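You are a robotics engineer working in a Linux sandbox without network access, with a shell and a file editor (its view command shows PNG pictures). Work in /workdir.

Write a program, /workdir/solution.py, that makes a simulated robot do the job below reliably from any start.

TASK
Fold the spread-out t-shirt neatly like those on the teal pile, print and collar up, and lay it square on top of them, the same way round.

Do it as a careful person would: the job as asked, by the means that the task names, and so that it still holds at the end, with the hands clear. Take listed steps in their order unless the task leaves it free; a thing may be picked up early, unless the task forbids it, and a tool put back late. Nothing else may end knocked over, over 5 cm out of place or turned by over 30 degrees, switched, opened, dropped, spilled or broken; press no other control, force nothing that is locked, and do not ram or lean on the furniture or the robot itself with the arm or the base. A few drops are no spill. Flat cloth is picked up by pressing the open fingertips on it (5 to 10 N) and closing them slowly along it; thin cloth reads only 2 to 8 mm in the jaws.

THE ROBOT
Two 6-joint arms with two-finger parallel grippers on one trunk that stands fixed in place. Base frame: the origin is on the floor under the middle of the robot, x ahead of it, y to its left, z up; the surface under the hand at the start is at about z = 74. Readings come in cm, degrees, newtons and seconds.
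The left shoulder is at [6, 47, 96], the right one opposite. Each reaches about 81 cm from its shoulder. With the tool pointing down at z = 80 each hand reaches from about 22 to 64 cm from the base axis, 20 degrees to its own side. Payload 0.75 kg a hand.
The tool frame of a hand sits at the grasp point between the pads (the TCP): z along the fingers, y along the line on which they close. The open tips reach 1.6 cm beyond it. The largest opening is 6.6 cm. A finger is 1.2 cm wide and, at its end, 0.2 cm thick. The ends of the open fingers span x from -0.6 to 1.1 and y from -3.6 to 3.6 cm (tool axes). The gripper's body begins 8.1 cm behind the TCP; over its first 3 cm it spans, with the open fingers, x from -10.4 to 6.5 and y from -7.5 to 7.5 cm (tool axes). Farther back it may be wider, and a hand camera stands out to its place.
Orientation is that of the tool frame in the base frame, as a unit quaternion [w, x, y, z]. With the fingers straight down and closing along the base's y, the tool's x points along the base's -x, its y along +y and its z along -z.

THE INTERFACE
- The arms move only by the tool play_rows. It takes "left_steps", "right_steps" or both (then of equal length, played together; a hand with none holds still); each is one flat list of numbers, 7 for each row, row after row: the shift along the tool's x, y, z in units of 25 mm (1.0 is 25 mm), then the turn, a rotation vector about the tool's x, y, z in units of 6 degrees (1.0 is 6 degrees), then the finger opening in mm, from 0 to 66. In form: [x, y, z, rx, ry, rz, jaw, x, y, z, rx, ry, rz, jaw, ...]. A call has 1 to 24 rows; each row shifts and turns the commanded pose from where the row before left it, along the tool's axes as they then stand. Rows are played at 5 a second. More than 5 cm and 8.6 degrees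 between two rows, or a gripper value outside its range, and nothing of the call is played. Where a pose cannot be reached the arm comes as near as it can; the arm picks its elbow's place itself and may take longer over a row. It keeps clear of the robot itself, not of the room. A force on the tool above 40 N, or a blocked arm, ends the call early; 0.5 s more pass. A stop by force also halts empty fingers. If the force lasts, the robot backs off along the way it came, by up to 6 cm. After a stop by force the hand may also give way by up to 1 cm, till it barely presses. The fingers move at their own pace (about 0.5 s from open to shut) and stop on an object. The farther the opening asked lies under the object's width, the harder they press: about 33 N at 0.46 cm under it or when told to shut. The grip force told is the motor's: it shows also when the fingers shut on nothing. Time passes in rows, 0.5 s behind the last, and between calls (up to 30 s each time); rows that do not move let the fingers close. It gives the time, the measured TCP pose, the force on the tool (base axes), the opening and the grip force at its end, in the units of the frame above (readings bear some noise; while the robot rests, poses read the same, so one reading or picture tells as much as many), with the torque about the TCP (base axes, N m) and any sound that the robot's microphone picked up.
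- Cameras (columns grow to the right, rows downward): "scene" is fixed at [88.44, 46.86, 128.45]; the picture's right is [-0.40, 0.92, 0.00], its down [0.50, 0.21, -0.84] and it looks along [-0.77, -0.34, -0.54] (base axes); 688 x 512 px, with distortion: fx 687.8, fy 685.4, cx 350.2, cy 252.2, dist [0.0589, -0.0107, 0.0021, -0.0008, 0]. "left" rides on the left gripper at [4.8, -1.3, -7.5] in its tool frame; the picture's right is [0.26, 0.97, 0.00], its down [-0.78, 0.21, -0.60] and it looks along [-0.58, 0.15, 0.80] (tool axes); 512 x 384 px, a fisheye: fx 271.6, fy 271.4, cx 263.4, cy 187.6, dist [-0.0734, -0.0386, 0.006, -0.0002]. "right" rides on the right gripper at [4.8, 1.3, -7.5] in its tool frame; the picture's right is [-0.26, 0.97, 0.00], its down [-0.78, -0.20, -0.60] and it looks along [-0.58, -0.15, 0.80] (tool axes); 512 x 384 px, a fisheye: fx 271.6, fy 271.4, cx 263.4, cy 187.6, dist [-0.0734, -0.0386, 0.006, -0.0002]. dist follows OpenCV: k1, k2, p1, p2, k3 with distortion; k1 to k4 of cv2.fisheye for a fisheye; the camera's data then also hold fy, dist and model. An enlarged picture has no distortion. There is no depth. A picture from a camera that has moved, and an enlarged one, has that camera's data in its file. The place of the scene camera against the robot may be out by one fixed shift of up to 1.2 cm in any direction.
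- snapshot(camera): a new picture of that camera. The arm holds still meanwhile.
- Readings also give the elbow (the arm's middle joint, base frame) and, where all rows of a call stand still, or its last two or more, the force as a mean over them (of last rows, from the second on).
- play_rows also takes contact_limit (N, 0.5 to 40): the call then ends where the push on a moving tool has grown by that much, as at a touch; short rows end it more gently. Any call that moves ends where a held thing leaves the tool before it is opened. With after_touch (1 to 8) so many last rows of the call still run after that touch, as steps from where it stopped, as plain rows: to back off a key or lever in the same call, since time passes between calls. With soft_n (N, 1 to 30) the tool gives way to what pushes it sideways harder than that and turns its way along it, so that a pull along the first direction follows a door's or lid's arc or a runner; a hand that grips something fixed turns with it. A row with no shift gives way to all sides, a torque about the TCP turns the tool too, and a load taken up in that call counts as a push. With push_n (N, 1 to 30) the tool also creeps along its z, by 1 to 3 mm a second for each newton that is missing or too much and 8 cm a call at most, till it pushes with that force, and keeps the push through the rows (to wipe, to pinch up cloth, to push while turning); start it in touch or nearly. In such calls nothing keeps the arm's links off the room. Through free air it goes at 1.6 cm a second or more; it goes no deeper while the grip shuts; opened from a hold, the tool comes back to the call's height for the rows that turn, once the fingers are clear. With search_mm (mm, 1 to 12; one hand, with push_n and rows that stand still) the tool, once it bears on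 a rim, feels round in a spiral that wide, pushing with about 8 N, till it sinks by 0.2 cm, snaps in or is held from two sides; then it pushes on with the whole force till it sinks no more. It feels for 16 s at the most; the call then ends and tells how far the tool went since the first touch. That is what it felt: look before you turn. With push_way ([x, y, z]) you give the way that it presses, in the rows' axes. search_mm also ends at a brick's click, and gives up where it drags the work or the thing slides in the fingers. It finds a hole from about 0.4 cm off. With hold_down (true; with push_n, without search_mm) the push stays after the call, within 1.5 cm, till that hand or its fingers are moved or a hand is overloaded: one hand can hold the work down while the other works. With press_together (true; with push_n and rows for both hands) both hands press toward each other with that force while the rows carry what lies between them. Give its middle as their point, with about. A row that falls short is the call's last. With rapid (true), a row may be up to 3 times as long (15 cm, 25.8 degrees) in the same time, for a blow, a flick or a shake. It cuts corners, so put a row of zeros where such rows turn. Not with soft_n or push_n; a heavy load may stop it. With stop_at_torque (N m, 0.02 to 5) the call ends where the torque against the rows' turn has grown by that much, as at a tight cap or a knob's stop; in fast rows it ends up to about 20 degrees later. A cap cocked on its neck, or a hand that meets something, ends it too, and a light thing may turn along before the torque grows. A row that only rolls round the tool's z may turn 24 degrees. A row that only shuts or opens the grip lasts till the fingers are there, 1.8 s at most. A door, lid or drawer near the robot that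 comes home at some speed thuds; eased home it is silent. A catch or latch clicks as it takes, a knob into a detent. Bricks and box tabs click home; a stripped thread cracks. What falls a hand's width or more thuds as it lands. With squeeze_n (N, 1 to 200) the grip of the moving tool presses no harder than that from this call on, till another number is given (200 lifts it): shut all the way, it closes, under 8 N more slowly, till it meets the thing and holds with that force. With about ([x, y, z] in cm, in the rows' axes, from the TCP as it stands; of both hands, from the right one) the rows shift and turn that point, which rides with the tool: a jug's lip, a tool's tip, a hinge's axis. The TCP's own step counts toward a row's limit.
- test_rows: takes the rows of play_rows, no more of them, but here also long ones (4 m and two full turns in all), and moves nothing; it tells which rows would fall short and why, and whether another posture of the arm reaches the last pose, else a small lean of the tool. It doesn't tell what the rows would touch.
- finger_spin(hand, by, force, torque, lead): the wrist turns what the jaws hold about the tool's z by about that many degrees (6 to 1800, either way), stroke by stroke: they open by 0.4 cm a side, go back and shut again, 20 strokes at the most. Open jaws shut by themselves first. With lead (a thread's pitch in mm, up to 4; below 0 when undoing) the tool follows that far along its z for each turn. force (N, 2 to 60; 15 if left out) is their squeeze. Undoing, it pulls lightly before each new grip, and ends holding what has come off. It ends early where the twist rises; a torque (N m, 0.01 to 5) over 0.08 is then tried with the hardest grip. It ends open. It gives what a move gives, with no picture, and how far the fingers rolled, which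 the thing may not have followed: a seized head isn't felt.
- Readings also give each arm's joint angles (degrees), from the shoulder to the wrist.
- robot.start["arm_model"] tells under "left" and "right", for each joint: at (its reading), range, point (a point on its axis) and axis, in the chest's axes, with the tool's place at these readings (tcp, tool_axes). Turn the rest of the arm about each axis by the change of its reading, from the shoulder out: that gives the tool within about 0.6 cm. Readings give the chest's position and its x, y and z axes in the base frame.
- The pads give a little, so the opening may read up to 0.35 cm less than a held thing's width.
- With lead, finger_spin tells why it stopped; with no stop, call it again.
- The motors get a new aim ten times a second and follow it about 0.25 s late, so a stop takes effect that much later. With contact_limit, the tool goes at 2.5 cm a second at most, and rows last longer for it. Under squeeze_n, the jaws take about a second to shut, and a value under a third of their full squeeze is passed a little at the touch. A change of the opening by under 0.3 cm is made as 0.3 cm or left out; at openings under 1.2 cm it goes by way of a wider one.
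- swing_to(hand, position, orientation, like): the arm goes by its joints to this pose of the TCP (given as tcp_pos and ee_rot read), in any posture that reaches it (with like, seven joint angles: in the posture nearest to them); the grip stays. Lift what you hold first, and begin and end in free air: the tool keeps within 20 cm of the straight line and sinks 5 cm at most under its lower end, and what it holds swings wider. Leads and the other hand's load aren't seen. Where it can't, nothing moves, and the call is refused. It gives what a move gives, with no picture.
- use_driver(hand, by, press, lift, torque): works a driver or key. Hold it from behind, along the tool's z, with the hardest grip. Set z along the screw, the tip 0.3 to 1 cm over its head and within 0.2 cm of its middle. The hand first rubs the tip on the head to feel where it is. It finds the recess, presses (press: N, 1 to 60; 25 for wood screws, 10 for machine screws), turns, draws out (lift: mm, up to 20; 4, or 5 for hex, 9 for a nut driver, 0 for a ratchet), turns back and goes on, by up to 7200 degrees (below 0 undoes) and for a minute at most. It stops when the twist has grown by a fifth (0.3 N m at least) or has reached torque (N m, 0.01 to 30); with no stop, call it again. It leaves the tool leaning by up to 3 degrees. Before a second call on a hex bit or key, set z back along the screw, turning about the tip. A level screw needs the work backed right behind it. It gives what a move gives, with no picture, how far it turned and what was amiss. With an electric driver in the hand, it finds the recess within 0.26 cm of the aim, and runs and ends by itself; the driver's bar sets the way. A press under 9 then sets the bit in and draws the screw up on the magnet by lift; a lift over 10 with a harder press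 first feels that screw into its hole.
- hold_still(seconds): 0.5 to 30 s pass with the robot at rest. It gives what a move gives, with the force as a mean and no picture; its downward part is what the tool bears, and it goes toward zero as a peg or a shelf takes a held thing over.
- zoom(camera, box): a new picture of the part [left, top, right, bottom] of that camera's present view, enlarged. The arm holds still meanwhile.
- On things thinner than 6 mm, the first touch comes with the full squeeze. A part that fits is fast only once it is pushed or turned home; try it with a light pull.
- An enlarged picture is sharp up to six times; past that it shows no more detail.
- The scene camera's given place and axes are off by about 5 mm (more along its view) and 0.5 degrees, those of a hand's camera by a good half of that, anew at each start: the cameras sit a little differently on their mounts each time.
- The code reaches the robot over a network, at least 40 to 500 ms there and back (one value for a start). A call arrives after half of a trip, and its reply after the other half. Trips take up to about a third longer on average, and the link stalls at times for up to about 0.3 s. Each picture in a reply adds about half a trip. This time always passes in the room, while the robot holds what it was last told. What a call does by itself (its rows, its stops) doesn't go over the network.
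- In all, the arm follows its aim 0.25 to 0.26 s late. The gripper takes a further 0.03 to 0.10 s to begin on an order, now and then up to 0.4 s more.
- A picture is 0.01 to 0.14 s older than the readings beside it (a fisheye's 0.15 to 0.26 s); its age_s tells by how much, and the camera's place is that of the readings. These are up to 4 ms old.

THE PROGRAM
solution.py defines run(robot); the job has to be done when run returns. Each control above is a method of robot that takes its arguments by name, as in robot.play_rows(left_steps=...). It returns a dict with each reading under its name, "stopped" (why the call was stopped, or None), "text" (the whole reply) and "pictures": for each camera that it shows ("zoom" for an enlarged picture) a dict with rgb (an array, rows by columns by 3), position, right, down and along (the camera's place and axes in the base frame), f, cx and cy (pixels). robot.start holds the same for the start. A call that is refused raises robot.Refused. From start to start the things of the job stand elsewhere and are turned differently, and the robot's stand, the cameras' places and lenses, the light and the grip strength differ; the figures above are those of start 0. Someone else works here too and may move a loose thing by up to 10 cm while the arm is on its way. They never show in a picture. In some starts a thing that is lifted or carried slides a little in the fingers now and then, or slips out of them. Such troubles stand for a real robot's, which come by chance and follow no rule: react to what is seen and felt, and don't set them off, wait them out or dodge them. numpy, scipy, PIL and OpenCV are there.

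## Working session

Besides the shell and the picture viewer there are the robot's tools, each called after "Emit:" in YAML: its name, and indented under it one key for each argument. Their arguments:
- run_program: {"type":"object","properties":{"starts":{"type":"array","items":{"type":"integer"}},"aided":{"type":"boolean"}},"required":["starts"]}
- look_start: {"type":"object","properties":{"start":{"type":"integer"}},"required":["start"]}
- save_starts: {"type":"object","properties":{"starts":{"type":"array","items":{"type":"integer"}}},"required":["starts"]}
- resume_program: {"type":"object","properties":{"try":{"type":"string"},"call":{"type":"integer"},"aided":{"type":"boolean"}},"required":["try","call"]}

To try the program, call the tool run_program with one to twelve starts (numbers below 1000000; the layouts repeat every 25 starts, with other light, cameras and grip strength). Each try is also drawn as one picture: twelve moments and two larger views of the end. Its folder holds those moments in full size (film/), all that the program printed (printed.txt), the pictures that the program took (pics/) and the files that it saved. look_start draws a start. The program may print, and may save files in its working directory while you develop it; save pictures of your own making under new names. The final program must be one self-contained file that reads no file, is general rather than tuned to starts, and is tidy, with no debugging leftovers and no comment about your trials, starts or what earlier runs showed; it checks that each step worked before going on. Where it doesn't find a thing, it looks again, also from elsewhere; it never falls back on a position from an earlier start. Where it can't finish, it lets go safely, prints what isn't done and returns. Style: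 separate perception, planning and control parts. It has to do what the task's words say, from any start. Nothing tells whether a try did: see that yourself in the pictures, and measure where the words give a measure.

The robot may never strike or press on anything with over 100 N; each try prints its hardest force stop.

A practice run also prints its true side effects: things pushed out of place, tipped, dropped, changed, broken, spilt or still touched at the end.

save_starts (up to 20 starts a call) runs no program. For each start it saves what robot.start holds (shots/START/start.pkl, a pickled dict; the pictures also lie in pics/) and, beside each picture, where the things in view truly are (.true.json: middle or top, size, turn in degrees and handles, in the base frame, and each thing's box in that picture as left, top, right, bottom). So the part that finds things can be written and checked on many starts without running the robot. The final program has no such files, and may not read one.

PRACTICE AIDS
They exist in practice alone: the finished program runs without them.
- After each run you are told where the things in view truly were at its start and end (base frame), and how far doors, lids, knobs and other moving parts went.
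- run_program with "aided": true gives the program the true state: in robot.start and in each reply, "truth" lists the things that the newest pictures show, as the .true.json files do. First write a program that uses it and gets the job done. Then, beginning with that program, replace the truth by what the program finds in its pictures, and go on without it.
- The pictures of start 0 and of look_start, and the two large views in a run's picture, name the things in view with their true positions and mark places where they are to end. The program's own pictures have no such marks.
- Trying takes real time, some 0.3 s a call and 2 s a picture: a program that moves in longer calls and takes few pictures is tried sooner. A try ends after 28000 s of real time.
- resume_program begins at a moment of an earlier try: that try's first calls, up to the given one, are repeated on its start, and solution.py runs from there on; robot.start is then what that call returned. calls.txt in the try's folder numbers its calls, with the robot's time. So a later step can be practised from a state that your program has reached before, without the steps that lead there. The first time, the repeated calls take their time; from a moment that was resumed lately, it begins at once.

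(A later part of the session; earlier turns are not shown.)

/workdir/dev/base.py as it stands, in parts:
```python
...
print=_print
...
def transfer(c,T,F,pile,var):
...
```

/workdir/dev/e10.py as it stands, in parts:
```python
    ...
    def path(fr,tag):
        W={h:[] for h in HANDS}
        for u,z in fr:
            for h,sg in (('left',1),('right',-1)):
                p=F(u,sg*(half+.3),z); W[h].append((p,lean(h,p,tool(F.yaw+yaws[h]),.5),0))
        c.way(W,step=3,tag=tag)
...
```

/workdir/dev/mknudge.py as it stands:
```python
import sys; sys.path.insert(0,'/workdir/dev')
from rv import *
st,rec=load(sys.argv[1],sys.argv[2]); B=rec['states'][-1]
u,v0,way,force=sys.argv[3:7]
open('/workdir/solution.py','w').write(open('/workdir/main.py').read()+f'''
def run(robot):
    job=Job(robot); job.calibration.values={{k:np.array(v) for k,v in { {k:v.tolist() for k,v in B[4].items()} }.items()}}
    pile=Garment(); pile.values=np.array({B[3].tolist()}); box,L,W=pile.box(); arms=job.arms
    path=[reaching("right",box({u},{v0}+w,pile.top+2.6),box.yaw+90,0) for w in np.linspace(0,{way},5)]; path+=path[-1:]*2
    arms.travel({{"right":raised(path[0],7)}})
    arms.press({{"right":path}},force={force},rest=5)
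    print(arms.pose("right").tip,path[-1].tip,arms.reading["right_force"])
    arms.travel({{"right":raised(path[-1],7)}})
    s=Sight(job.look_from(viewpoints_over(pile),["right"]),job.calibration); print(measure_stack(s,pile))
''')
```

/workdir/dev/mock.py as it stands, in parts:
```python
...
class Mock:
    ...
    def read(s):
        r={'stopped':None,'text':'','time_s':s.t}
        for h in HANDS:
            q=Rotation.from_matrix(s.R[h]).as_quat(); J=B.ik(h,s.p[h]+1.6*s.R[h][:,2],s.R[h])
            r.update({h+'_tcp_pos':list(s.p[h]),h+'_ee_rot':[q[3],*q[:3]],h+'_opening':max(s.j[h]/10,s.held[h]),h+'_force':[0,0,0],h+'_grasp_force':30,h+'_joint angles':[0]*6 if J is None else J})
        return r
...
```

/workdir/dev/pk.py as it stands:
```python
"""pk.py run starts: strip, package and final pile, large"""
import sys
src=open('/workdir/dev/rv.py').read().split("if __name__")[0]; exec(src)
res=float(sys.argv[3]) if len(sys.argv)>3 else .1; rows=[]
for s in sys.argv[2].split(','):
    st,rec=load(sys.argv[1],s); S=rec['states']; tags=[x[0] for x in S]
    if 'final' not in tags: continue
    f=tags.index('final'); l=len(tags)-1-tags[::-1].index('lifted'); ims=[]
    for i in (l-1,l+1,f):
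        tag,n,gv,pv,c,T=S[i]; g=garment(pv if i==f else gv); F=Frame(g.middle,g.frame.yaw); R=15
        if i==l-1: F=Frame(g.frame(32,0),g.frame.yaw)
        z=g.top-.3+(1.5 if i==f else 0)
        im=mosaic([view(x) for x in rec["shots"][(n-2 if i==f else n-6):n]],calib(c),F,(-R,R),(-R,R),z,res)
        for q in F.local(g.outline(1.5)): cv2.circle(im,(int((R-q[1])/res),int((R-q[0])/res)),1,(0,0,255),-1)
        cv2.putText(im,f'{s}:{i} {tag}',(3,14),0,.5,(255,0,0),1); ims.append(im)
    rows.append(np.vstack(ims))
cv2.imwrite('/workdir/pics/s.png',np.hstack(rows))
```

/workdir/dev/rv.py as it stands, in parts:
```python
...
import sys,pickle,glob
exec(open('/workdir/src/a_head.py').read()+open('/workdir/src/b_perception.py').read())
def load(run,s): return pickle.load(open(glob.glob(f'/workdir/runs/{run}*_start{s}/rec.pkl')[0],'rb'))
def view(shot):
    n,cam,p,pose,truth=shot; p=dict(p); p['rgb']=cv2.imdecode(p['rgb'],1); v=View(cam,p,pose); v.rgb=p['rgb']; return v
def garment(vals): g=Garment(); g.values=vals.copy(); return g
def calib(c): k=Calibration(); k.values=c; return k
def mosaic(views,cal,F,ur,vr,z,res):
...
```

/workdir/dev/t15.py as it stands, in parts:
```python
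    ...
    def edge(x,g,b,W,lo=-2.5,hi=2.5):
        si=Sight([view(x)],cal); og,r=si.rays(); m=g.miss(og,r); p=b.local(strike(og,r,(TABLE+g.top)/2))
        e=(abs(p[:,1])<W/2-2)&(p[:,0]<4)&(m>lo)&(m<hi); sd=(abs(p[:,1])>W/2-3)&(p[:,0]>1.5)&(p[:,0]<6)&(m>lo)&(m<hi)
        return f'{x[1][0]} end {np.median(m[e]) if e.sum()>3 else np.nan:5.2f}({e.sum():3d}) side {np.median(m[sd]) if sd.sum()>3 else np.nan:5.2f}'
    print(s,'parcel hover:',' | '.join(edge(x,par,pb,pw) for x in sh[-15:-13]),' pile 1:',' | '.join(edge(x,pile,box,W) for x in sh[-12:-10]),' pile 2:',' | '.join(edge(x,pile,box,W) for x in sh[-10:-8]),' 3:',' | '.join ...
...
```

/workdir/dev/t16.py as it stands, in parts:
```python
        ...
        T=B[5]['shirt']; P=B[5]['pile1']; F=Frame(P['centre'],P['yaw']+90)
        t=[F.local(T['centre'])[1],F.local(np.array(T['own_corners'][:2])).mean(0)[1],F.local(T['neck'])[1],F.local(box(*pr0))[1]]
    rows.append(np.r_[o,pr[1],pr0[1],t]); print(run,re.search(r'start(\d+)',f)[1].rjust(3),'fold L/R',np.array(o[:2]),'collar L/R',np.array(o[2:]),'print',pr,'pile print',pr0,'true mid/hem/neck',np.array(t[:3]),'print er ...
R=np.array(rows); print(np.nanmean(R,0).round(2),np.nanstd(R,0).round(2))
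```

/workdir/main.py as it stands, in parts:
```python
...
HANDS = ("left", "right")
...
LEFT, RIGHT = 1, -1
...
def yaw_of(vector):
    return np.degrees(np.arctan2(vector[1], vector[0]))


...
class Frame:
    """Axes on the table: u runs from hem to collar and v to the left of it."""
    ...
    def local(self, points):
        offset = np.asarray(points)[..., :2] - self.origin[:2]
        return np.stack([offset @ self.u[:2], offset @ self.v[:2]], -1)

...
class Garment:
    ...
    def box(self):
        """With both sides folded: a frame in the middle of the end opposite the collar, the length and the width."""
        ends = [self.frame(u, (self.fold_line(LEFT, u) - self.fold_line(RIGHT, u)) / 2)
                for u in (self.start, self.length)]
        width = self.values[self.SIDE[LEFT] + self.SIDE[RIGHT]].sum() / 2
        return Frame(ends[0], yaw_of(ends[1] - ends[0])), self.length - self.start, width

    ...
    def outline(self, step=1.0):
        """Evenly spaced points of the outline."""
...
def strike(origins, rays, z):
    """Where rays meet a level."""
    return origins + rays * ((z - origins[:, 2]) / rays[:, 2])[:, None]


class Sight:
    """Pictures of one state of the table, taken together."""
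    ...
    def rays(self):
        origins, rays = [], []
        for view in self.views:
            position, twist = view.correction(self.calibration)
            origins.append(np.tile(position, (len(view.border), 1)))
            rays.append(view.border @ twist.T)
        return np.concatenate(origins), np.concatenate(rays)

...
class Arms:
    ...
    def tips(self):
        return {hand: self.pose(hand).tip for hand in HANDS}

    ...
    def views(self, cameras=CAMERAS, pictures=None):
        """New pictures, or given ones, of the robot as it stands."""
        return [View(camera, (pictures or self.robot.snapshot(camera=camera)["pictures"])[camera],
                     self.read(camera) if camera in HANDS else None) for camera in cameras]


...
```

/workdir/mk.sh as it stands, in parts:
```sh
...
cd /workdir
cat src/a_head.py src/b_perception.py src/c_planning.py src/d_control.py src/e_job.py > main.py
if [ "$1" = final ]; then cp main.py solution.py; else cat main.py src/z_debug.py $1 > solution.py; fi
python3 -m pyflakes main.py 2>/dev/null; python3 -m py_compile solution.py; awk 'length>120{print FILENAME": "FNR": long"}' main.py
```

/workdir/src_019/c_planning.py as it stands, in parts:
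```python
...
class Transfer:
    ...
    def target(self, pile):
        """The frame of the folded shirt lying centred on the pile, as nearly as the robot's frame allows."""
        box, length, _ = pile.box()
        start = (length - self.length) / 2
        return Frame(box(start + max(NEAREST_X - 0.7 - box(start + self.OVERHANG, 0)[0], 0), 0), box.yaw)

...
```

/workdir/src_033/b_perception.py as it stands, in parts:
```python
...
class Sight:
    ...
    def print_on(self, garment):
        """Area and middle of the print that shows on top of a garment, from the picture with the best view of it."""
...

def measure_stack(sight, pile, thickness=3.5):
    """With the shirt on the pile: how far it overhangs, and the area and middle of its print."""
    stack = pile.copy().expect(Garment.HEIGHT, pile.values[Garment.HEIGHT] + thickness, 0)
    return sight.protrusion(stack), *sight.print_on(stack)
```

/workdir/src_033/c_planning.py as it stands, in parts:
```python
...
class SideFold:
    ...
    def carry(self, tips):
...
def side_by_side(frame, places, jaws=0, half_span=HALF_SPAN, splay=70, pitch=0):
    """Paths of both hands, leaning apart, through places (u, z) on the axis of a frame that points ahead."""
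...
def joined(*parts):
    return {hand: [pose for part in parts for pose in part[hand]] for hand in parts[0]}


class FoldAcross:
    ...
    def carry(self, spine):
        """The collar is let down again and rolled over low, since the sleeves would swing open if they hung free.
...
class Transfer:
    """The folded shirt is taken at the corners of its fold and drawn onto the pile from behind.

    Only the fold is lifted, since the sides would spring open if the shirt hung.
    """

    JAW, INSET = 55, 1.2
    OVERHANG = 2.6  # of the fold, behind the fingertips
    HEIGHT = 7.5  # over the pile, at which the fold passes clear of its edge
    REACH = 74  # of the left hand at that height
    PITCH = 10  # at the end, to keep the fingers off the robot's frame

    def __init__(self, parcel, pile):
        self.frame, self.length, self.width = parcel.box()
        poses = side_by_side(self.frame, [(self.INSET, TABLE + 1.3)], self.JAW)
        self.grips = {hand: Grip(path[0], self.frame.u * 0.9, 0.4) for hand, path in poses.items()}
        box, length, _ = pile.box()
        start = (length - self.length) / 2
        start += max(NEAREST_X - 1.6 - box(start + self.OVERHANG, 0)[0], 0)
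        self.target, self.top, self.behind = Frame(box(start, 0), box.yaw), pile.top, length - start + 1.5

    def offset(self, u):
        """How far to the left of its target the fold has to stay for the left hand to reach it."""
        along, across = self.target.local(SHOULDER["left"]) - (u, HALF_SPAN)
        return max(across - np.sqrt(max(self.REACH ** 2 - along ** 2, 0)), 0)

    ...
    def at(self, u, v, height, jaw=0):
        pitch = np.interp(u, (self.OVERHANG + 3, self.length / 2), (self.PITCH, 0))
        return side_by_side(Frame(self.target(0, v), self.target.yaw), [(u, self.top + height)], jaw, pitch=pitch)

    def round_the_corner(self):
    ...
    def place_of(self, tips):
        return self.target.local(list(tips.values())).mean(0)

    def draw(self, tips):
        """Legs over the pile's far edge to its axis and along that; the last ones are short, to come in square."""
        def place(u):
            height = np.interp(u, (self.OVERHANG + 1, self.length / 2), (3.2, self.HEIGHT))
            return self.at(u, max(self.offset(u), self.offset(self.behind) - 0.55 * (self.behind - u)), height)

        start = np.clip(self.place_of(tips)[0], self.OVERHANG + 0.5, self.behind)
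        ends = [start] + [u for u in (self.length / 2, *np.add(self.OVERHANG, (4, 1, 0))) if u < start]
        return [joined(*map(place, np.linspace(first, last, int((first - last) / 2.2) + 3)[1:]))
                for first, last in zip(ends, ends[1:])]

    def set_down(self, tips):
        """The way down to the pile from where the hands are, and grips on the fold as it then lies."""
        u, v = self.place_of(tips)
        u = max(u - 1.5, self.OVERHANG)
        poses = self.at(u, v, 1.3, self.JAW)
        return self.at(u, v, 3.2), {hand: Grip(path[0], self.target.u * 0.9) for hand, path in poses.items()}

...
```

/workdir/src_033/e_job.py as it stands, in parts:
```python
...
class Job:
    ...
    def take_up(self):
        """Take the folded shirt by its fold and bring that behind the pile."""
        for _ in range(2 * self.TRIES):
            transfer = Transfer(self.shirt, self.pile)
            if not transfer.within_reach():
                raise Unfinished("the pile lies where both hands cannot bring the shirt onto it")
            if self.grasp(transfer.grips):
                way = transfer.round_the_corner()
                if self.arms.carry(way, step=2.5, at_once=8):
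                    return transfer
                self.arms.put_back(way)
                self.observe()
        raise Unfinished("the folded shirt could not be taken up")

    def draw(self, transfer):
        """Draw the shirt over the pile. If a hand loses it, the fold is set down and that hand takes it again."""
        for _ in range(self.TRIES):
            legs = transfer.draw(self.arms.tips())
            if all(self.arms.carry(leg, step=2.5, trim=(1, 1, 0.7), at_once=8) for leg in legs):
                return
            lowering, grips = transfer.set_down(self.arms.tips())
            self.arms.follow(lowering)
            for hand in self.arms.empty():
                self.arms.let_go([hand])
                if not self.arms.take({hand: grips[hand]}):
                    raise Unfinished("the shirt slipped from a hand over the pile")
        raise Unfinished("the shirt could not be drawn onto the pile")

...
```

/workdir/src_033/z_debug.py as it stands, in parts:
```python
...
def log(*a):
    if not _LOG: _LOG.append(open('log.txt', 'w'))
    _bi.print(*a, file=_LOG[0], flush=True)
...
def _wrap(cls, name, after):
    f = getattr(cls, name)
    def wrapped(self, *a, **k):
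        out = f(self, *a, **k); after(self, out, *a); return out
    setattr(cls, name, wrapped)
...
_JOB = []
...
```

View /workdir/pics/s.png

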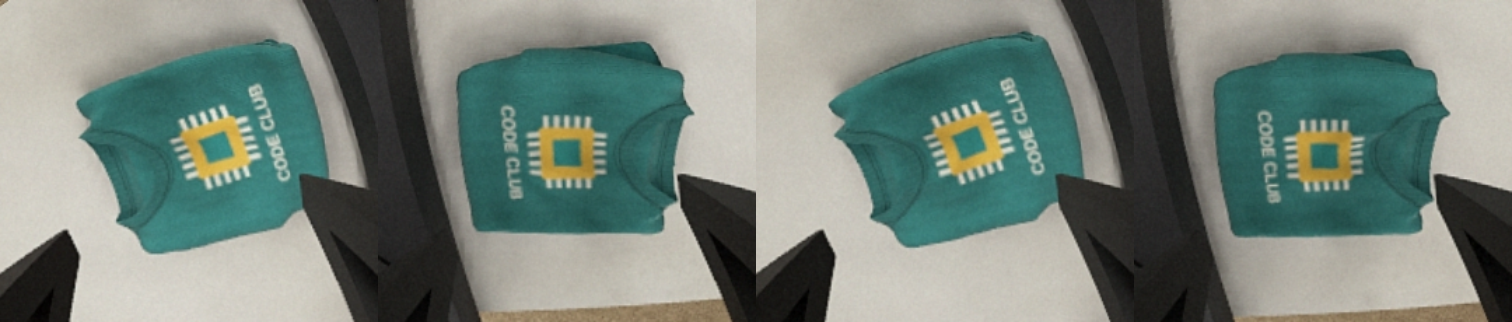

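```bash
cd /workdir && python3 dev/mknudge.py 034 60 17 -5 7.0 5
```

```text
(no output)
```

Emit:
resume_program:
  try: "034_start60"
  call: 146

```text
start 60: the program ran to its end; ended at 210 s after 9 calls; force stops 0; side effects: none; picture: runs/036_start60/film.png
truly, at the start (base frame, cm): spread teal t-shirt middle [43.5, 16.8, 74.2], its own corners (two of the hem, then the upper outer ends) [[18.9, 2.4, 74.2], [22.0, 35.6, 74.2], [57.3, 40.9, 74.3], [52.6, -9.4, 74.3]], the middle of its top edge [63.7, 14.9, 74.2], 100% lying open; folded teal t-shirt middle [33.1, -27.5, 77.1], turned -89.0 degrees; folded teal t-shirt middle [33.0, -28.3, 75.0], turned -91.0 degrees
truly, at the end (base frame, cm): spread teal t-shirt middle [32.4, -27.0, 79.3], its own corners (two of the hem, then the upper outer ends) [[40.7, -25.3, 79.7], [40.3, -29.6, 78.9], [36.8, -22.0, 79.6], [31.7, -29.8, 78.7]], the middle of its top edge [44.2, -26.2, 79.2], 28% lying open; folded teal t-shirt middle [33.1, -27.5, 77.1], turned -89.0 degrees; folded teal t-shirt middle [33.0, -28.3, 75.0], turned -91.0 degrees
[ 39.67874391 -26.24692093  78.65311046] [ 39.42404815 -25.19585315  80.17403318] [-2.1, -5.2, 7.4]
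(np.float64(1.6753937393660987), np.float32(49.012314), array([ 32.22302773, -26.62088006,  81.07403154]))
```

```bash
cd /workdir && cat > dev/nv.py <<'E'
import cv2,glob,sys,numpy as np
rows=[]
for r in sys.argv[1].split(','):
    d=glob.glob(f'/workdir/runs/{r}*')[0]; P=sorted(glob.glob(d+'/pics/*_right.png'))[-2:]; f=cv2.imread(sorted(glob.glob(d+'/film/*.png'))[-1])
    x,y=(int(v) for v in sys.argv[2].split(','))
    rows.append(np.hstack([cv2.resize(cv2.imread(p)[0:200,140:380],(360,300)) for p in P]+[cv2.resize(f[y:y+150,x:x+180],(360,300),interpolation=cv2.INTER_CUBIC)]))
cv2.imwrite('/workdir/pics/s.png',np.vstack(rows))
E
python3 - <<'E'
import cv2,glob,numpy as np
f=cv2.imread(sorted(glob.glob('/workdir/runs/036_start60/film/*.png'))[-1]).astype(float); t=(f[...,1]-f[...,2]>35); ys,xs=np.nonzero(t); print(f.shape,np.median(xs),np.median(ys))
import os; os.system(f'python3 /workdir/dev/nv.py 034_start60,036 {int(max(np.median(xs)-90,0))},{int(np.median(ys)-70)}')
E
```

```text
(400, 640, 3) 145.0 228.0
```

View /workdir/pics/s.png

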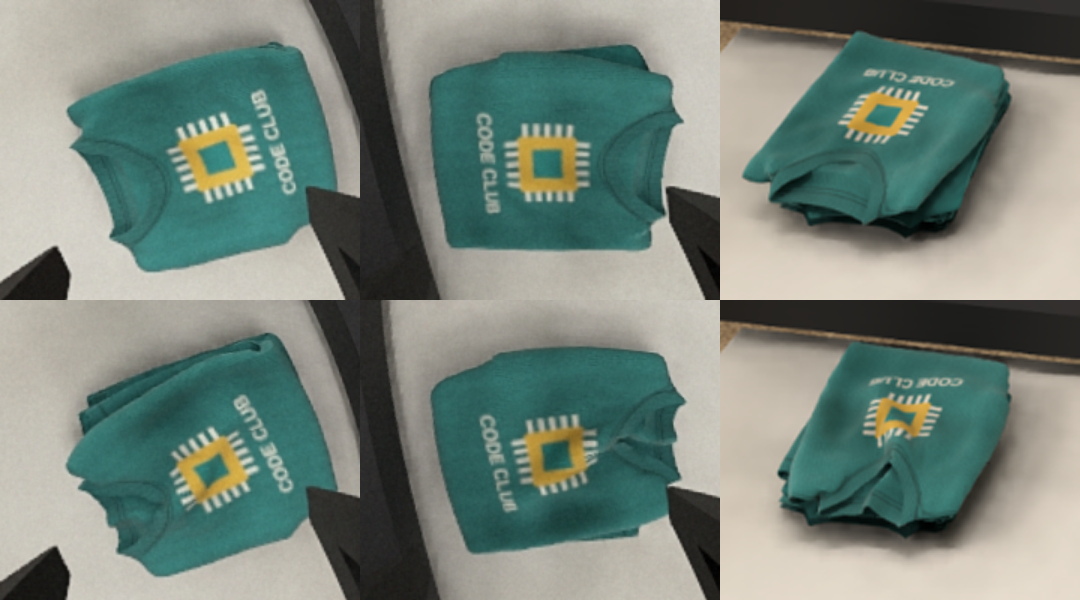

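```bash
cd /workdir && python3 dev/mknudge.py 034 60 16 3.5 4.5 5
```

```text
(no output)
```

Emit:
resume_program:
  try: "034_start60"
  call: 146

```text
start 60: the program ran to its end; ended at 211 s after 9 calls; force stops 0; side effects: none; picture: runs/037_start60/film.png
truly, at the start (base frame, cm): spread teal t-shirt middle [43.5, 16.8, 74.2], its own corners (two of the hem, then the upper outer ends) [[18.9, 2.4, 74.2], [22.0, 35.6, 74.2], [57.3, 40.9, 74.3], [52.6, -9.4, 74.3]], the middle of its top edge [63.7, 14.9, 74.2], 100% lying open; folded teal t-shirt middle [33.1, -27.5, 77.1], turned -89.0 degrees; folded teal t-shirt middle [33.0, -28.3, 75.0], turned -91.0 degrees
truly, at the end (base frame, cm): spread teal t-shirt middle [32.3, -27.9, 79.3], its own corners (two of the hem, then the upper outer ends) [[41.0, -27.7, 79.3], [39.9, -31.7, 79.0], [37.2, -23.5, 79.5], [31.3, -30.7, 78.7]], the middle of its top edge [44.2, -28.7, 78.3], 29% lying open; folded teal t-shirt middle [33.1, -27.5, 77.1], turned -89.0 degrees; folded teal t-shirt middle [33.0, -28.3, 75.0], turned -91.0 degrees
[ 38.26721785 -19.95291298  78.69756955] [ 38.18085952 -19.24148652  80.17403318] [-0.5, -2.2, 3.2]
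(np.float64(1.9412425113376077), np.float32(53.482086), array([ 32.48878793, -26.90012203,  81.07403316]))
```

```bash
cd /workdir && python3 dev/nv.py 037 55,158
```

```text
(no output)
```

View /workdir/pics/s.png

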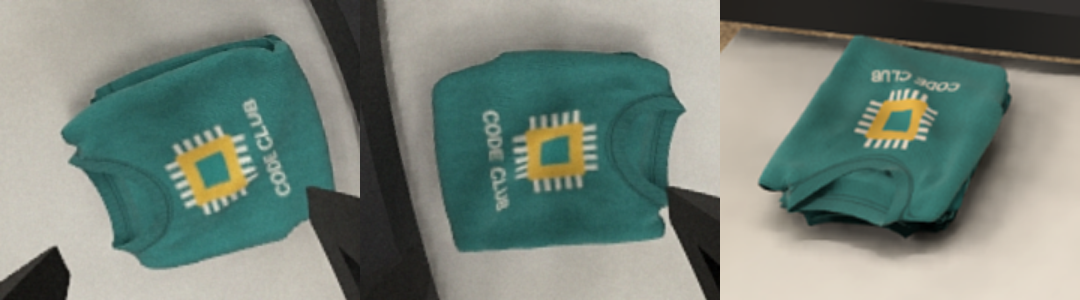

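```bash
cd /workdir && cat > dev/t17.py <<'E'
import sys,re; sys.path.insert(0,'/workdir/dev')
from rv import *
np.set_printoptions(linewidth=220,suppress=True,precision=1,sign=' ')
ims=[]
for s in sys.argv[2].split(','):
    st,rec=load(sys.argv[1],s); sh=rec['shots']; S=rec['states']; tags=[x[0] for x in S]; k=tags.index('final'); A=S[k-1]
    pile=garment(A[3]); cal=calib(A[4]); box,L,W=pile.box(); col=[]; T=sh[-5][4]['shirt']; o=''
    for x in sh[-6:-4]:
        v=view(x); im=mosaic([v],cal,box,(-2,27),(-13,13),pile.top+2.6,.1)
        og,r=Sight([v],cal).rays(); q=box.local(strike(og,r,pile.top+1.8))
        for p in box.local(pile.outline(1.5)): cv2.circle(im,(int((13-p[1])*10),int((27-p[0])*10)),1,(0,0,255),-1)
        for p in q: cv2.circle(im,(int((13-p[1])*10),int((27-p[0])*10)),1,(0,255,255),-1)
        side=1 if x[1]=='left' else -1
        o+=f' {x[1][0]} '+str(np.array([np.median(q[(abs(q[:,0]-u)<2)&(q[:,1]*side>4),1]) if ((abs(q[:,0]-u)<2)&(q[:,1]*side>4)).sum()>2 else np.nan for u in (6,10,14,18)]))
        cv2.putText(im,s+x[1][0],(3,14),0,.5,(255,0,0),1); col.append(im)
    print(s,o,'true mid',box.local(T['centre'])[1].round(1),'hem',box.local(np.mean(T['own_corners'][:2],0))[1].round(1),'neck',box.local(T['neck'])[1].round(1)); ims.append(np.vstack(col))
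cv2.imwrite('/workdir/pics/s.png',np.hstack(ims[:6]))
E
python3 dev/t17.py 034 12,13,17,18,19,60
```

```text
12  l [ nan  nan  9.3  9.2] r [-4.8  nan -9.  -8.9] true mid 0.1 hem -1.3 neck -0.0
13  l [ nan  nan  8.8  8.1] r [ -9.8  -4.4  -4.6 -10.2] true mid -0.3 hem -1.5 neck -2.6
17  l [ nan  nan  nan  9.2] r [-5.1 -4.5 -4.8 -9.7] true mid -0.2 hem -1.3 neck -1.5
18  l [  nan   nan   nan  10.5] r [-4.9  nan  nan -9.2] true mid 0.3 hem -0.9 neck 0.7
19  l [ nan  nan  8.4  8.2] r [ -5.   -4.1  -4.2 -11. ] true mid -0.8 hem -2.6 neck -1.8
60  l [ nan  nan  8.4  7.7] r [-10.7  -4.7  -5.  -11.8] true mid -1.0 hem -2.9 neck -3.2
```

View /workdir/pics/s.png

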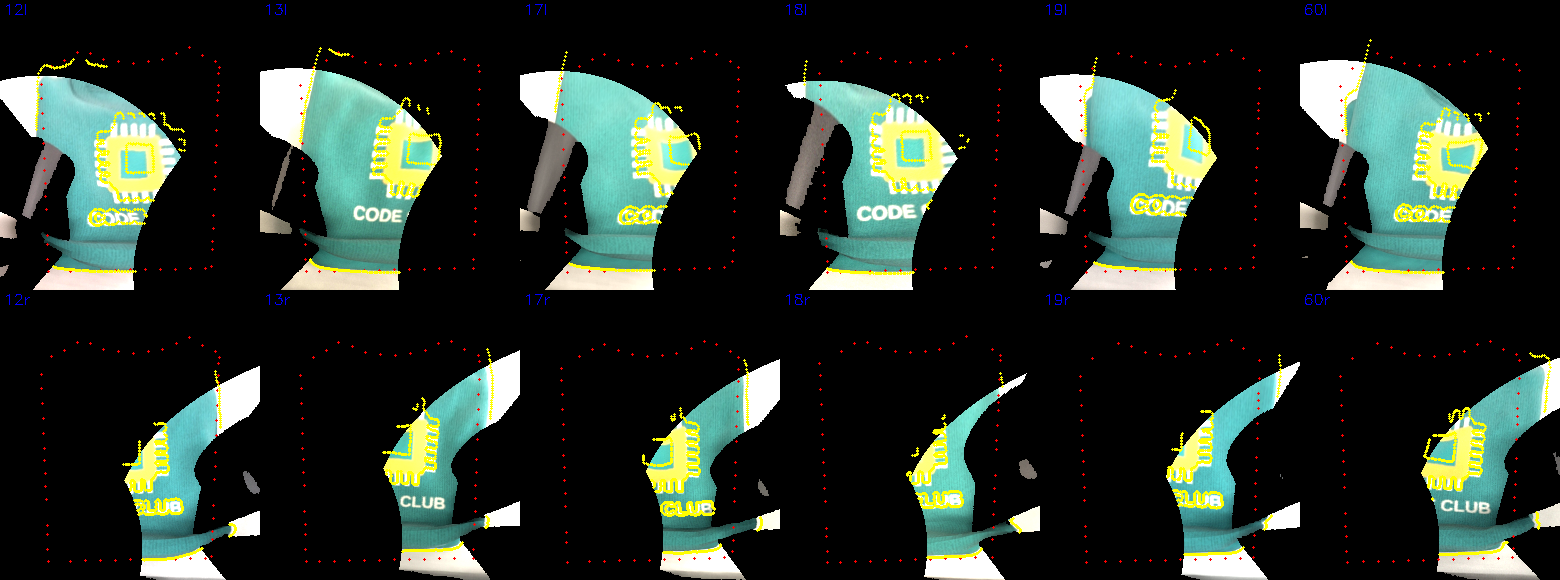

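```bash
cd /workdir && python3 - <<'E'
def sub(p,a,b):
    s=open(p).read(); assert s.count(a)==1,(p,a); open(p,'w').write(s.replace(a,b))
sub('src/b_perception.py','''def measure_stack(''','''def find_trail(sight, pile, thickness=1.8):
    """Point midway between the sides of a shirt that is drawn over the pile's collar end; None if one isn't seen."""
    box, length, width = pile.box()
    places = box.local(strike(*sight.rays(), pile.top + thickness))
    places = places[np.abs(places[:, 0] - 0.82 * length) < 0.14 * length]
    edges = [places[np.abs(side * places[:, 1] - width / 2 - 1.5) < 3.3] for side in (LEFT, RIGHT)]
    if min(map(len, edges)) < 4:
        return None
    return box(*np.mean([np.median(edge, 0) for edge in edges], 0))


def measure_stack(''')
p='src/c_planning.py'
sub(p,'''    PITCH = 10  # at the end, to keep the fingers off the robot's frame

    def __init__(self, parcel, pile):
''','''    PITCH = 10  # at the end, to keep the fingers off the robot's frame
    SQUARING = 4, 2.2, 0.9, 0  # way left at the stops where the shirt is steered square
    MAX_TWIST = 8

    def __init__(self, parcel, pile, top_print):
''')
sub(p,'''        self.target, self.top, self.behind = Frame(box(start, 0), box.yaw), pile.top, length - start + 1.5
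''','''        self.target = Frame(box(start, np.clip(box.local(top_print)[1], -1, 1)), box.yaw)
        self.top, self.behind, self.twist = pile.top, length - start + 1.5, 0.0
''')
sub(p,'''        return side_by_side(Frame(self.target(0, v), self.target.yaw), [(u, self.top + height)], jaw, pitch=pitch)
''','''        frame = Frame(self.target(u, v), self.target.yaw + self.twist)
        return side_by_side(frame, [(0, self.top + height)], jaw, pitch=pitch)
''')
s=open(p).read(); i=s.index('    def draw(self, tips):'); j=s.index('    def set_down(')
open(p,'w').write(s[:i]+'''    def legs(self, tips):
        """What is left of the way over the pile, as pairs of places along it."""
        start = np.clip(self.place_of(tips)[0], self.OVERHANG + 0.5, self.behind)
        ends = [start] + [u for u in (self.length / 2, *np.add(self.OVERHANG, self.SQUARING)) if u < start]
        return list(zip(ends, ends[1:]))

    def draw(self, first, last):
        """One leg of the way, which runs over the pile's far edge to its axis and down along that."""
        def place(u):
            height = np.interp(u, (self.OVERHANG + 1, self.length / 2), (3.2, self.HEIGHT))
            return self.at(u, max(self.offset(u), self.offset(self.behind) - 0.55 * (self.behind - u)), height)

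        return joined(*map(place, np.linspace(first, last, int((first - last) / 2.2) + 3)[1:]))

    def covers_pile(self, u):
        return u <= self.OVERHANG + self.SQUARING[0]

    def steer(self, trail):
        """Turn the held fold, so that a point on the trailing shirt's axis comes onto the pile's."""
        if trail is not None:
            off = yaw_of(self.target.local(trail) - (self.OVERHANG, 0))
            self.twist = np.clip(self.twist - off, -self.MAX_TWIST, self.MAX_TWIST)

'''+s[j:])
p='src/e_job.py'
sub(p,"transfer = Transfer(self.shirt, self.pile)","transfer = Transfer(self.shirt, self.pile, self.sight.print_on(self.pile)[1])")
sub(p,'''    def draw(self, transfer):
''','''    def draw_leg(self, transfer, first, last):
        if transfer.covers_pile(first):
            transfer.steer(find_trail(Sight(self.arms.views(HANDS), self.calibration), self.pile))
        return self.arms.carry(transfer.draw(first, last), step=2.5, trim=(1, 1, 0.7), at_once=8)

    def draw(self, transfer):
''')
sub(p,'''            legs = transfer.draw(self.arms.tips())
            if all(self.arms.carry(leg, step=2.5, trim=(1, 1, 0.7), at_once=8) for leg in legs):
''','''            if all(self.draw_leg(transfer, *leg) for leg in transfer.legs(self.arms.tips())):
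''')
open('src/z_debug.py','a').write('''
def _steer(t, o, trail):
    T = _JOB[0].arms.robot.truth.get('shirt')
    log('   STEER', None if trail is None else t.target.local(trail).round(2), 'twist %.1f' % t.twist, *(('true mid/hem/neck', t.target.local(np.array([T['centre'], np.mean(T['own_corners'][:2], 0), T['neck']]))[:, 1].round(1)) if T else ()))
_wrap(Transfer, 'steer', _steer)
''')
E
cat > dev/t18.py <<'E'
import sys,re; sys.path.insert(0,'/workdir/dev')
from rv import *
for s in sys.argv[2].split(','):
    st,rec=load(sys.argv[1],s); sh=rec['shots']; S=rec['states']; tags=[x[0] for x in S]; k=tags.index('final'); A=S[k-1]
    pile=garment(A[3]); cal=calib(A[4]); box=pile.box()[0]; o=[]
    for i in (-8,-6,-4):
        p=find_trail(Sight([view(x) for x in sh[i:i+2]],cal),pile); o.append(None if p is None else box.local(p).round(1).tolist())
    print(s,o,box.local(Sight([view(x) for x in sh[A[1]-6:A[1]]],cal).print_on(pile)[1]).round(2))
E
python3 dev/t18.py 034 12,13,17,18,19,60; ./mk.sh && python3 dev/mock.py 2>&1 | grep -v "^call" | tail; python3 dev/mock.py 2>&1 | grep limit | tail -5
```

```text
12 [[20.8, -0.5], [18.4, 0.1], [17.9, -0.1]] [8.9  0.52]
13 [[19.2, -1.3], [17.7, -1.0], [17.3, -1.2]] [8.78 0.27]
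17 [None, [17.5, -0.3], [17.1, -0.4]] [8.77 0.4 ]
18 [None, [18.8, 0.7], [18.1, 0.6]] [8.91 0.31]
19 [[18.4, 0.3], [18.0, -1.3], [17.6, -1.5]] [8.43 0.26]
60 [[19.1, -1.1], [18.1, -1.8], [18.1, -1.8]] [8.89 0.35]
Stopped: the shirt doesn't lie print up on the pile. Not done: lay it on the pile.
time 169.60000000000008 calls 72
Stopped: the shirt doesn't lie print up on the pile. Not done: lay it on the pile.
time 171.50000000000006 calls 73
```

```bash
cd /workdir && sed -i 's/SQUARING = 4, 2.2, 0.9, 0 /SQUARING = 2.8, 1.7, 0.8, 0 /' src/c_planning.py && ./mk.sh
```

```text
(no output)
```

Emit:
run_program:
  starts: [12,13,15,18,19,33,34,60]
  aided: true

```text
start 12: the program ran to its end; ended at 255 s after 144 calls; force stops 0; side effects: none; picture: runs/038_start12/film.png
truly, at the start (base frame, cm): spread teal t-shirt middle [44.8, 12.2, 74.2], its own corners (two of the hem, then the upper outer ends) [[20.8, -3.3, 74.2], [22.5, 30.0, 74.2], [57.6, 36.8, 74.3], [54.9, -13.6, 74.3]], the middle of its top edge [65.1, 11.1, 74.2], 100% lying open; folded teal t-shirt middle [33.1, -27.5, 77.1], turned -89.0 degrees; folded teal t-shirt middle [33.0, -28.3, 75.0], turned -91.0 degrees
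truly, at the end (base frame, cm): spread teal t-shirt middle [31.0, -27.3, 79.3], its own corners (two of the hem, then the upper outer ends) [[38.5, -25.3, 78.8], [38.2, -29.6, 79.2], [35.7, -20.5, 79.6], [32.8, -32.2, 79.0]], the middle of its top edge [43.4, -27.1, 78.3], 28% lying open; folded teal t-shirt middle [33.1, -27.5, 77.1], turned -89.0 degrees; folded teal t-shirt middle [33.0, -28.3, 75.0], turned -91.0 degrees
The shirt is folded and lies on the pile.

start 13: the program ran to its end; ended at 182 s after 144 calls; force stops 0; side effects: none; picture: runs/038_start13/film.png
truly, at the start (base frame, cm): spread teal t-shirt middle [45.3, 12.8, 74.2], its own corners (two of the hem, then the upper outer ends) [[24.6, -6.8, 74.2], [20.2, 26.2, 74.2], [53.4, 39.3, 74.3], [60.0, -10.7, 74.3]], the middle of its top edge [65.4, 15.5, 74.2], 100% lying open; folded teal t-shirt middle [33.1, -27.5, 77.1], turned -89.0 degrees; folded teal t-shirt middle [33.0, -28.3, 75.0], turned -91.0 degrees
truly, at the end (base frame, cm): spread teal t-shirt middle [31.5, -27.2, 79.3], its own corners (two of the hem, then the upper outer ends) [[38.8, -25.8, 79.1], [38.8, -29.4, 79.1], [35.9, -21.7, 79.7], [33.2, -31.7, 79.0]], the middle of its top edge [43.9, -27.0, 78.3], 29% lying open; folded teal t-shirt middle [33.1, -27.5, 77.1], turned -89.0 degrees; folded teal t-shirt middle [33.0, -28.3, 75.0], turned -91.0 degrees
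The shirt is folded and lies on the pile.

start 15: the program ran to its end; ended at 234 s after 144 calls; force stops 0; side effects: none; picture: runs/038_start15/film.png
truly, at the start (base frame, cm): spread teal t-shirt middle [47.7, 16.2, 74.2], its own corners (two of the hem, then the upper outer ends) [[20.9, 6.3, 74.2], [29.8, 38.4, 74.2], [65.5, 37.5, 74.3], [52.1, -11.2, 74.3]], the middle of its top edge [67.2, 10.8, 74.2], 100% lying open; folded teal t-shirt middle [33.1, -27.5, 77.1], turned -89.0 degrees; folded teal t-shirt middle [33.0, -28.3, 75.0], turned -91.0 degrees
truly, at the end (base frame, cm): spread teal t-shirt middle [31.5, -27.2, 79.5], its own corners (two of the hem, then the upper outer ends) [[39.3, -25.0, 79.2], [38.0, -27.7, 79.4], [36.0, -21.6, 79.9], [30.5, -26.1, 78.6]], the middle of its top edge [43.3, -26.4, 78.3], 27% lying open; folded teal t-shirt middle [33.1, -27.5, 77.1], turned -89.0 degrees; folded teal t-shirt middle [33.0, -28.3, 75.0], turned -91.0 degrees
The shirt is folded and lies on the pile.

start 18: the program ran to its end; ended at 211 s after 154 calls; force stops 0; side effects: none; picture: runs/038_start18/film.png
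truly, at the start (base frame, cm): spread teal t-shirt middle [43.5, 15.4, 74.2], its own corners (two of the hem, then the upper outer ends) [[19.0, 0.9, 74.2], [21.9, 34.0, 74.2], [57.1, 39.6, 74.3], [52.7, -10.7, 74.3]], the middle of its top edge [63.7, 13.7, 74.2], 100% lying open; folded teal t-shirt middle [33.1, -27.5, 77.1], turned -89.0 degrees; folded teal t-shirt middle [33.0, -28.3, 75.0], turned -91.0 degrees
truly, at the end (base frame, cm): spread teal t-shirt middle [31.2, -28.0, 79.3], its own corners (two of the hem, then the upper outer ends) [[37.2, -25.9, 79.0], [38.1, -30.2, 79.1], [34.6, -20.5, 79.4], [35.9, -32.4, 79.1]], the middle of its top edge [44.1, -28.1, 78.3], 29% lying open; folded teal t-shirt middle [33.1, -27.5, 77.1], turned -89.0 degrees; folded teal t-shirt middle [33.0, -28.3, 75.0], turned -91.0 degrees
The shirt is folded and lies on the pile.

start 19: the program ran to its end; ended at 216 s after 144 calls; force stops 0; side effects: none; picture: runs/038_start19/film.png
truly, at the start (base frame, cm): spread teal t-shirt middle [45.5, 15.0, 74.2], its own corners (two of the hem, then the upper outer ends) [[27.4, -7.1, 74.2], [18.8, 25.1, 74.2], [50.1, 42.3, 74.3], [63.1, -6.5, 74.3]], the middle of its top edge [65.1, 20.2, 74.2], 100% lying open; folded teal t-shirt middle [33.1, -27.5, 77.1], turned -89.0 degrees; folded teal t-shirt middle [33.0, -28.3, 75.0], turned -91.0 degrees
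truly, at the end (base frame, cm): spread teal t-shirt middle [30.8, -27.4, 79.3], its own corners (two of the hem, then the upper outer ends) [[38.1, -27.1, 79.0], [38.6, -30.7, 79.0], [34.8, -21.7, 79.9], [29.9, -28.6, 78.6]], the middle of its top edge [43.4, -27.8, 78.3], 30% lying open; folded teal t-shirt middle [33.1, -27.5, 77.1], turned -89.0 degrees; folded teal t-shirt middle [33.0, -28.3, 75.0], turned -91.0 degrees
The shirt is folded and lies on the pile.

start 33: the program ran to its end; ended at 229 s after 144 calls; force stops 0; side effects: none; picture: runs/038_start33/film.png
truly, at the start (base frame, cm): spread teal t-shirt middle [45.2, 12.0, 74.2], its own corners (two of the hem, then the upper outer ends) [[21.8, -4.3, 74.2], [22.3, 29.0, 74.2], [57.0, 37.1, 74.3], [56.3, -13.4, 74.3]], the middle of its top edge [65.5, 11.7, 74.2], 100% lying open; folded teal t-shirt middle [33.1, -27.5, 77.1], turned -89.0 degrees; folded teal t-shirt middle [33.0, -28.3, 75.0], turned -91.0 degrees
truly, at the end (base frame, cm): spread teal t-shirt middle [31.4, -27.5, 79.3], its own corners (two of the hem, then the upper outer ends) [[39.5, -25.2, 79.1], [38.8, -28.9, 79.1], [36.6, -22.6, 79.5], [33.3, -30.8, 79.1]], the middle of its top edge [43.3, -26.2, 78.3], 29% lying open; folded teal t-shirt middle [33.1, -27.5, 77.1], turned -89.0 degrees; folded teal t-shirt middle [33.0, -28.3, 75.0], turned -91.0 degrees
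The shirt is folded and lies on the pile.

start 34: the program ran to its end; ended at 211 s after 154 calls; force stops 0; side effects: none; picture: runs/038_start34/film.png
truly, at the start (base frame, cm): spread teal t-shirt middle [49.1, 20.3, 74.2], its own corners (two of the hem, then the upper outer ends) [[28.2, 0.9, 74.2], [24.1, 33.9, 74.2], [57.4, 46.7, 74.3], [63.6, -3.4, 74.3]], the middle of its top edge [69.2, 22.8, 74.2], 100% lying open; folded teal t-shirt middle [38.1, -22.5, 77.1], turned -89.0 degrees; folded teal t-shirt middle [38.0, -23.3, 75.0], turned -91.0 degrees
truly, at the end (base frame, cm): spread teal t-shirt middle [36.5, -22.3, 79.4], its own corners (two of the hem, then the upper outer ends) [[44.7, -20.8, 79.2], [44.4, -25.7, 79.1], [41.2, -16.6, 79.5], [36.3, -24.8, 79.6]], the middle of its top edge [48.5, -21.5, 78.3], 28% lying open; folded teal t-shirt middle [38.1, -22.5, 77.1], turned -89.0 degrees; folded teal t-shirt middle [38.0, -23.3, 75.0], turned -91.0 degrees
The shirt is folded and lies on the pile.

start 60: the program ran to its end; ended at 189 s after 144 calls; force stops 0; side effects: none; picture: runs/038_start60/film.png
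truly, at the start (base frame, cm): spread teal t-shirt middle [43.5, 16.8, 74.2], its own corners (two of the hem, then the upper outer ends) [[18.9, 2.4, 74.2], [22.0, 35.6, 74.2], [57.3, 40.9, 74.3], [52.6, -9.4, 74.3]], the middle of its top edge [63.7, 14.9, 74.2], 100% lying open; folded teal t-shirt middle [33.1, -27.5, 77.1], turned -89.0 degrees; folded teal t-shirt middle [33.0, -28.3, 75.0], turned -91.0 degrees
truly, at the end (base frame, cm): spread teal t-shirt middle [31.6, -27.5, 79.3], its own corners (two of the hem, then the upper outer ends) [[38.8, -26.0, 79.1], [38.8, -29.5, 79.1], [35.7, -21.4, 79.6], [33.8, -30.0, 79.1]], the middle of its top edge [44.0, -27.6, 78.6], 28% lying open; folded teal t-shirt middle [33.1, -27.5, 77.1], turned -89.0 degrees; folded teal t-shirt middle [33.0, -28.3, 75.0], turned -91.0 degrees
The shirt is folded and lies on the pile.
```

```bash
cd /workdir && for s in 12 13 15 18 19 33 34 60; do echo $s $(grep -h -E "STEER|STACK" runs/038_start$s/log.txt | sed 's/STEER//; s/true mid.hem.neck//; s/  */ /g'); done; python3 dev/t16.py 038 | cut -c1-150; grep -h -A2 "lay_on_pile<run rows=4" runs/038_start{13,19,60}/log.txt | cut -c1-120; grep -c ">>" runs/038_start*/log.txt; python3 dev/pk.py 038 12,13,15,19,33,60 0.1; python3 -c "
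import cv2; im=cv2.imread('/workdir/pics/s.png'); cv2.imwrite('/workdir/pics/s.png',im[300:])"
```

```text
12 [19.27 0.04] twist -0.1 [ 0.2 -0.1 -0.1] [18.41 0.17] twist -0.7 [ 0.3 -0.1 0.1] [18.18 -0.1 ] twist -0.4 [ 0.1 -0.3 -0.3] STACK out 1.4 print 60 [9.3 0.7]
13 [18.64 -0.97] twist 3.5 [-0.5 -1.5 -1.5] [18.13 -0.64] twist 5.8 [-0.3 -1.2 -1.1] [17.64 -0.29] twist 6.9 [-0.2 -0.9 -0.7] STACK out 1.2 print 52 [10. 0.9]
15 [18.65 -0.51] twist 1.8 [-0.4 -0.2 -0.6] [17.69 -0.08] twist 2.1 [-0.1 0.3 -0.1] [17.43 0.1 ] twist 1.8 [0. 0.5 0.2] STACK out 1.1 print 55 [9.6 0.7]
18 None twist 0.0 [0.6 0.5 0. ] [20.06 0.61] twist -2.0 [0.5 0.3 0. ] [18.78 0.24] twist -2.8 [ 0.4 0.1 -0.2] STACK out 1.5 print 53 [ 9.9 -0.7]
19 [18.25 -0.26] twist 1.0 [-0.9 -3.7 -3.7] [19.59 -1.66] twist 6.5 [-0.7 -3.4 -3.4] [19.33 -0.26] twist 7.4 [-0.5 -3.2 -3.1] STACK out 1.5 print 58 [ 9.3 -0.1]
33 [20.14 -1.28] twist 4.2 [-0.9 -1.5 -1.7] [18.75 -0.89] twist 7.3 [-0.6 -1.2 -1.3] [18.1 -0.3] twist 8.0 [-0.3 -0.7 -0.3] STACK out 1.6 print 52 [9.2 0.7]
34 [19.84 -0.75] twist 2.5 [-0. -1.6 -0.2] [18.17 -0.42] twist 4.0 [ 0.2 -1.3 0.1] [17.74 -0.31] twist 5.2 [ 0.2 -1.2 0.3] STACK out 1.4 print 62 [9.2 0.6]
60 [18.84 -1.41] twist 5.0 [-0.9 -2.2 -2.9] [18.34 -0.54] twist 6.9 [-0.3 -1.1 -1.5] [17.82 -0.37] twist 8.0 [-0.2 -1. -1.3] STACK out 1.2 print 54 [10.2 -0.2]
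038  12 fold L/R [ 0.9  0.4] collar L/R [ 0.1  1.1] print [ 9.3  0.2] pile print [ 9.   0.6] true mid/hem/neck [ 0.2 -0.   0.2] print err 0.04
038  13 fold L/R [ 1.1  0.3] collar L/R [ 0.6  1.1] print [ 10.2   0.2] pile print [ 8.9  0.3] true mid/hem/neck [ 0.3 -0.2  0.3] print err 0.45
038  15 fold L/R [ 0.1  0.4] collar L/R [ 0.2  1.1] print [ 9.6  0.2] pile print [ 8.6  0.3] true mid/hem/neck [ 0.3  1.1  0.9] print err 0.57
038  18 fold L/R [ 0.2  0.9] collar L/R [ 0.2  1. ] print [ 9.9 -1.3] pile print [ 8.9  0.4] true mid/hem/neck [-0.5 -0.6 -0.8] print err -0.50
038  19 fold L/R [ 1.4  1. ] collar L/R [ 1.   1.1] print [ 9.  -0.3] pile print [ 8.4  0.2] true mid/hem/neck [ 0.1 -1.5 -0.5] print err 0.24
038  33 fold L/R [ 0.9  0.6] collar L/R [ 1.6  1.3] print [ 9.3  0. ] pile print [ 8.7  0.4] true mid/hem/neck [ 0.   0.3  1.1] print err 0.33
038  34 fold L/R [ 1.4  0.5] collar L/R [ 0.6  0.7] print [ 9.5  0.3] pile print [ 9.   0.4] true mid/hem/neck [ 0.2 -0.9  0.8] print err -0.25
038  60 fold L/R [ 0.7  0.5] collar L/R [ 0.7  1.1] print [10.1 -0.6] pile print [ 8.8  0.4] true mid/hem/neck [ 0.  -0.3 -0.3] print err 0.32
[ 0.8  0.6  0.6  1.1 -0.1  0.4  0.1 -0.3  0.2  0.1] [ 0.5  0.2  0.5  0.2  0.5  0.1  0.2  0.7  0.7  0.3]
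[139 t=170.8 real=914] lay_on_pile<run rows=4 
    l p=[ 22.  -20.2  80.3] dp=[ 0.2  0.5 -1.2] tilt=31 F=[-2.  6.  1.] op=2.76 g=0.4 q=[72, 65, 0, 33, 17, 54, 144]
    r p=[ 25.2 -34.8  80.6] dp=[ 0.2 -0.2 -0.3] tilt=13 F=[ 2.  1. -0.] op=2.76 g=0.1 q=[22, 3, 0, 139, 14, 45, 71]
--
[139 t=203.5 real=1038] lay_on_pile<run rows=4 
    l p=[ 21.6 -20.7  80.1] dp=[ 0.7  0.6 -1.3] tilt=30 F=[-1.  4.  2.] op=2.81 g=0.6 q=[73, 65, 0, 35, 15, 51, 146]
    r p=[ 25.6 -34.6  80.3] dp=[ 0.2 -0.3 -0.2] tilt=13 F=[ 1. -0.  0.] op=2.81 g=0.4 q=[22, 4, 0, 139, 14, 45, 72]
--
[139 t=177.8 real=948] lay_on_pile<run rows=4 
    l p=[ 22.6 -20.5  80.1] dp=[ 1.   0.7 -1.5] tilt=31 F=[ 2. -2.  2.] op=2.77 g=0.6 q=[72, 66, 0, 34, 14, 52, 143]
    r p=[ 25.9 -34.8  80.4] dp=[-0.1 -0.3 -0.4] tilt=14 F=[ 1.  0. -0.] op=2.77 g=0.0 q=[21, 5, 0, 137, 14, 47, 74]
runs/038_start12/log.txt:0
runs/038_start13/log.txt:0
runs/038_start15/log.txt:0
runs/038_start18/log.txt:0
runs/038_start19/log.txt:0
runs/038_start33/log.txt:0
runs/038_start34/log.txt:0
runs/038_start60/log.txt:0
```

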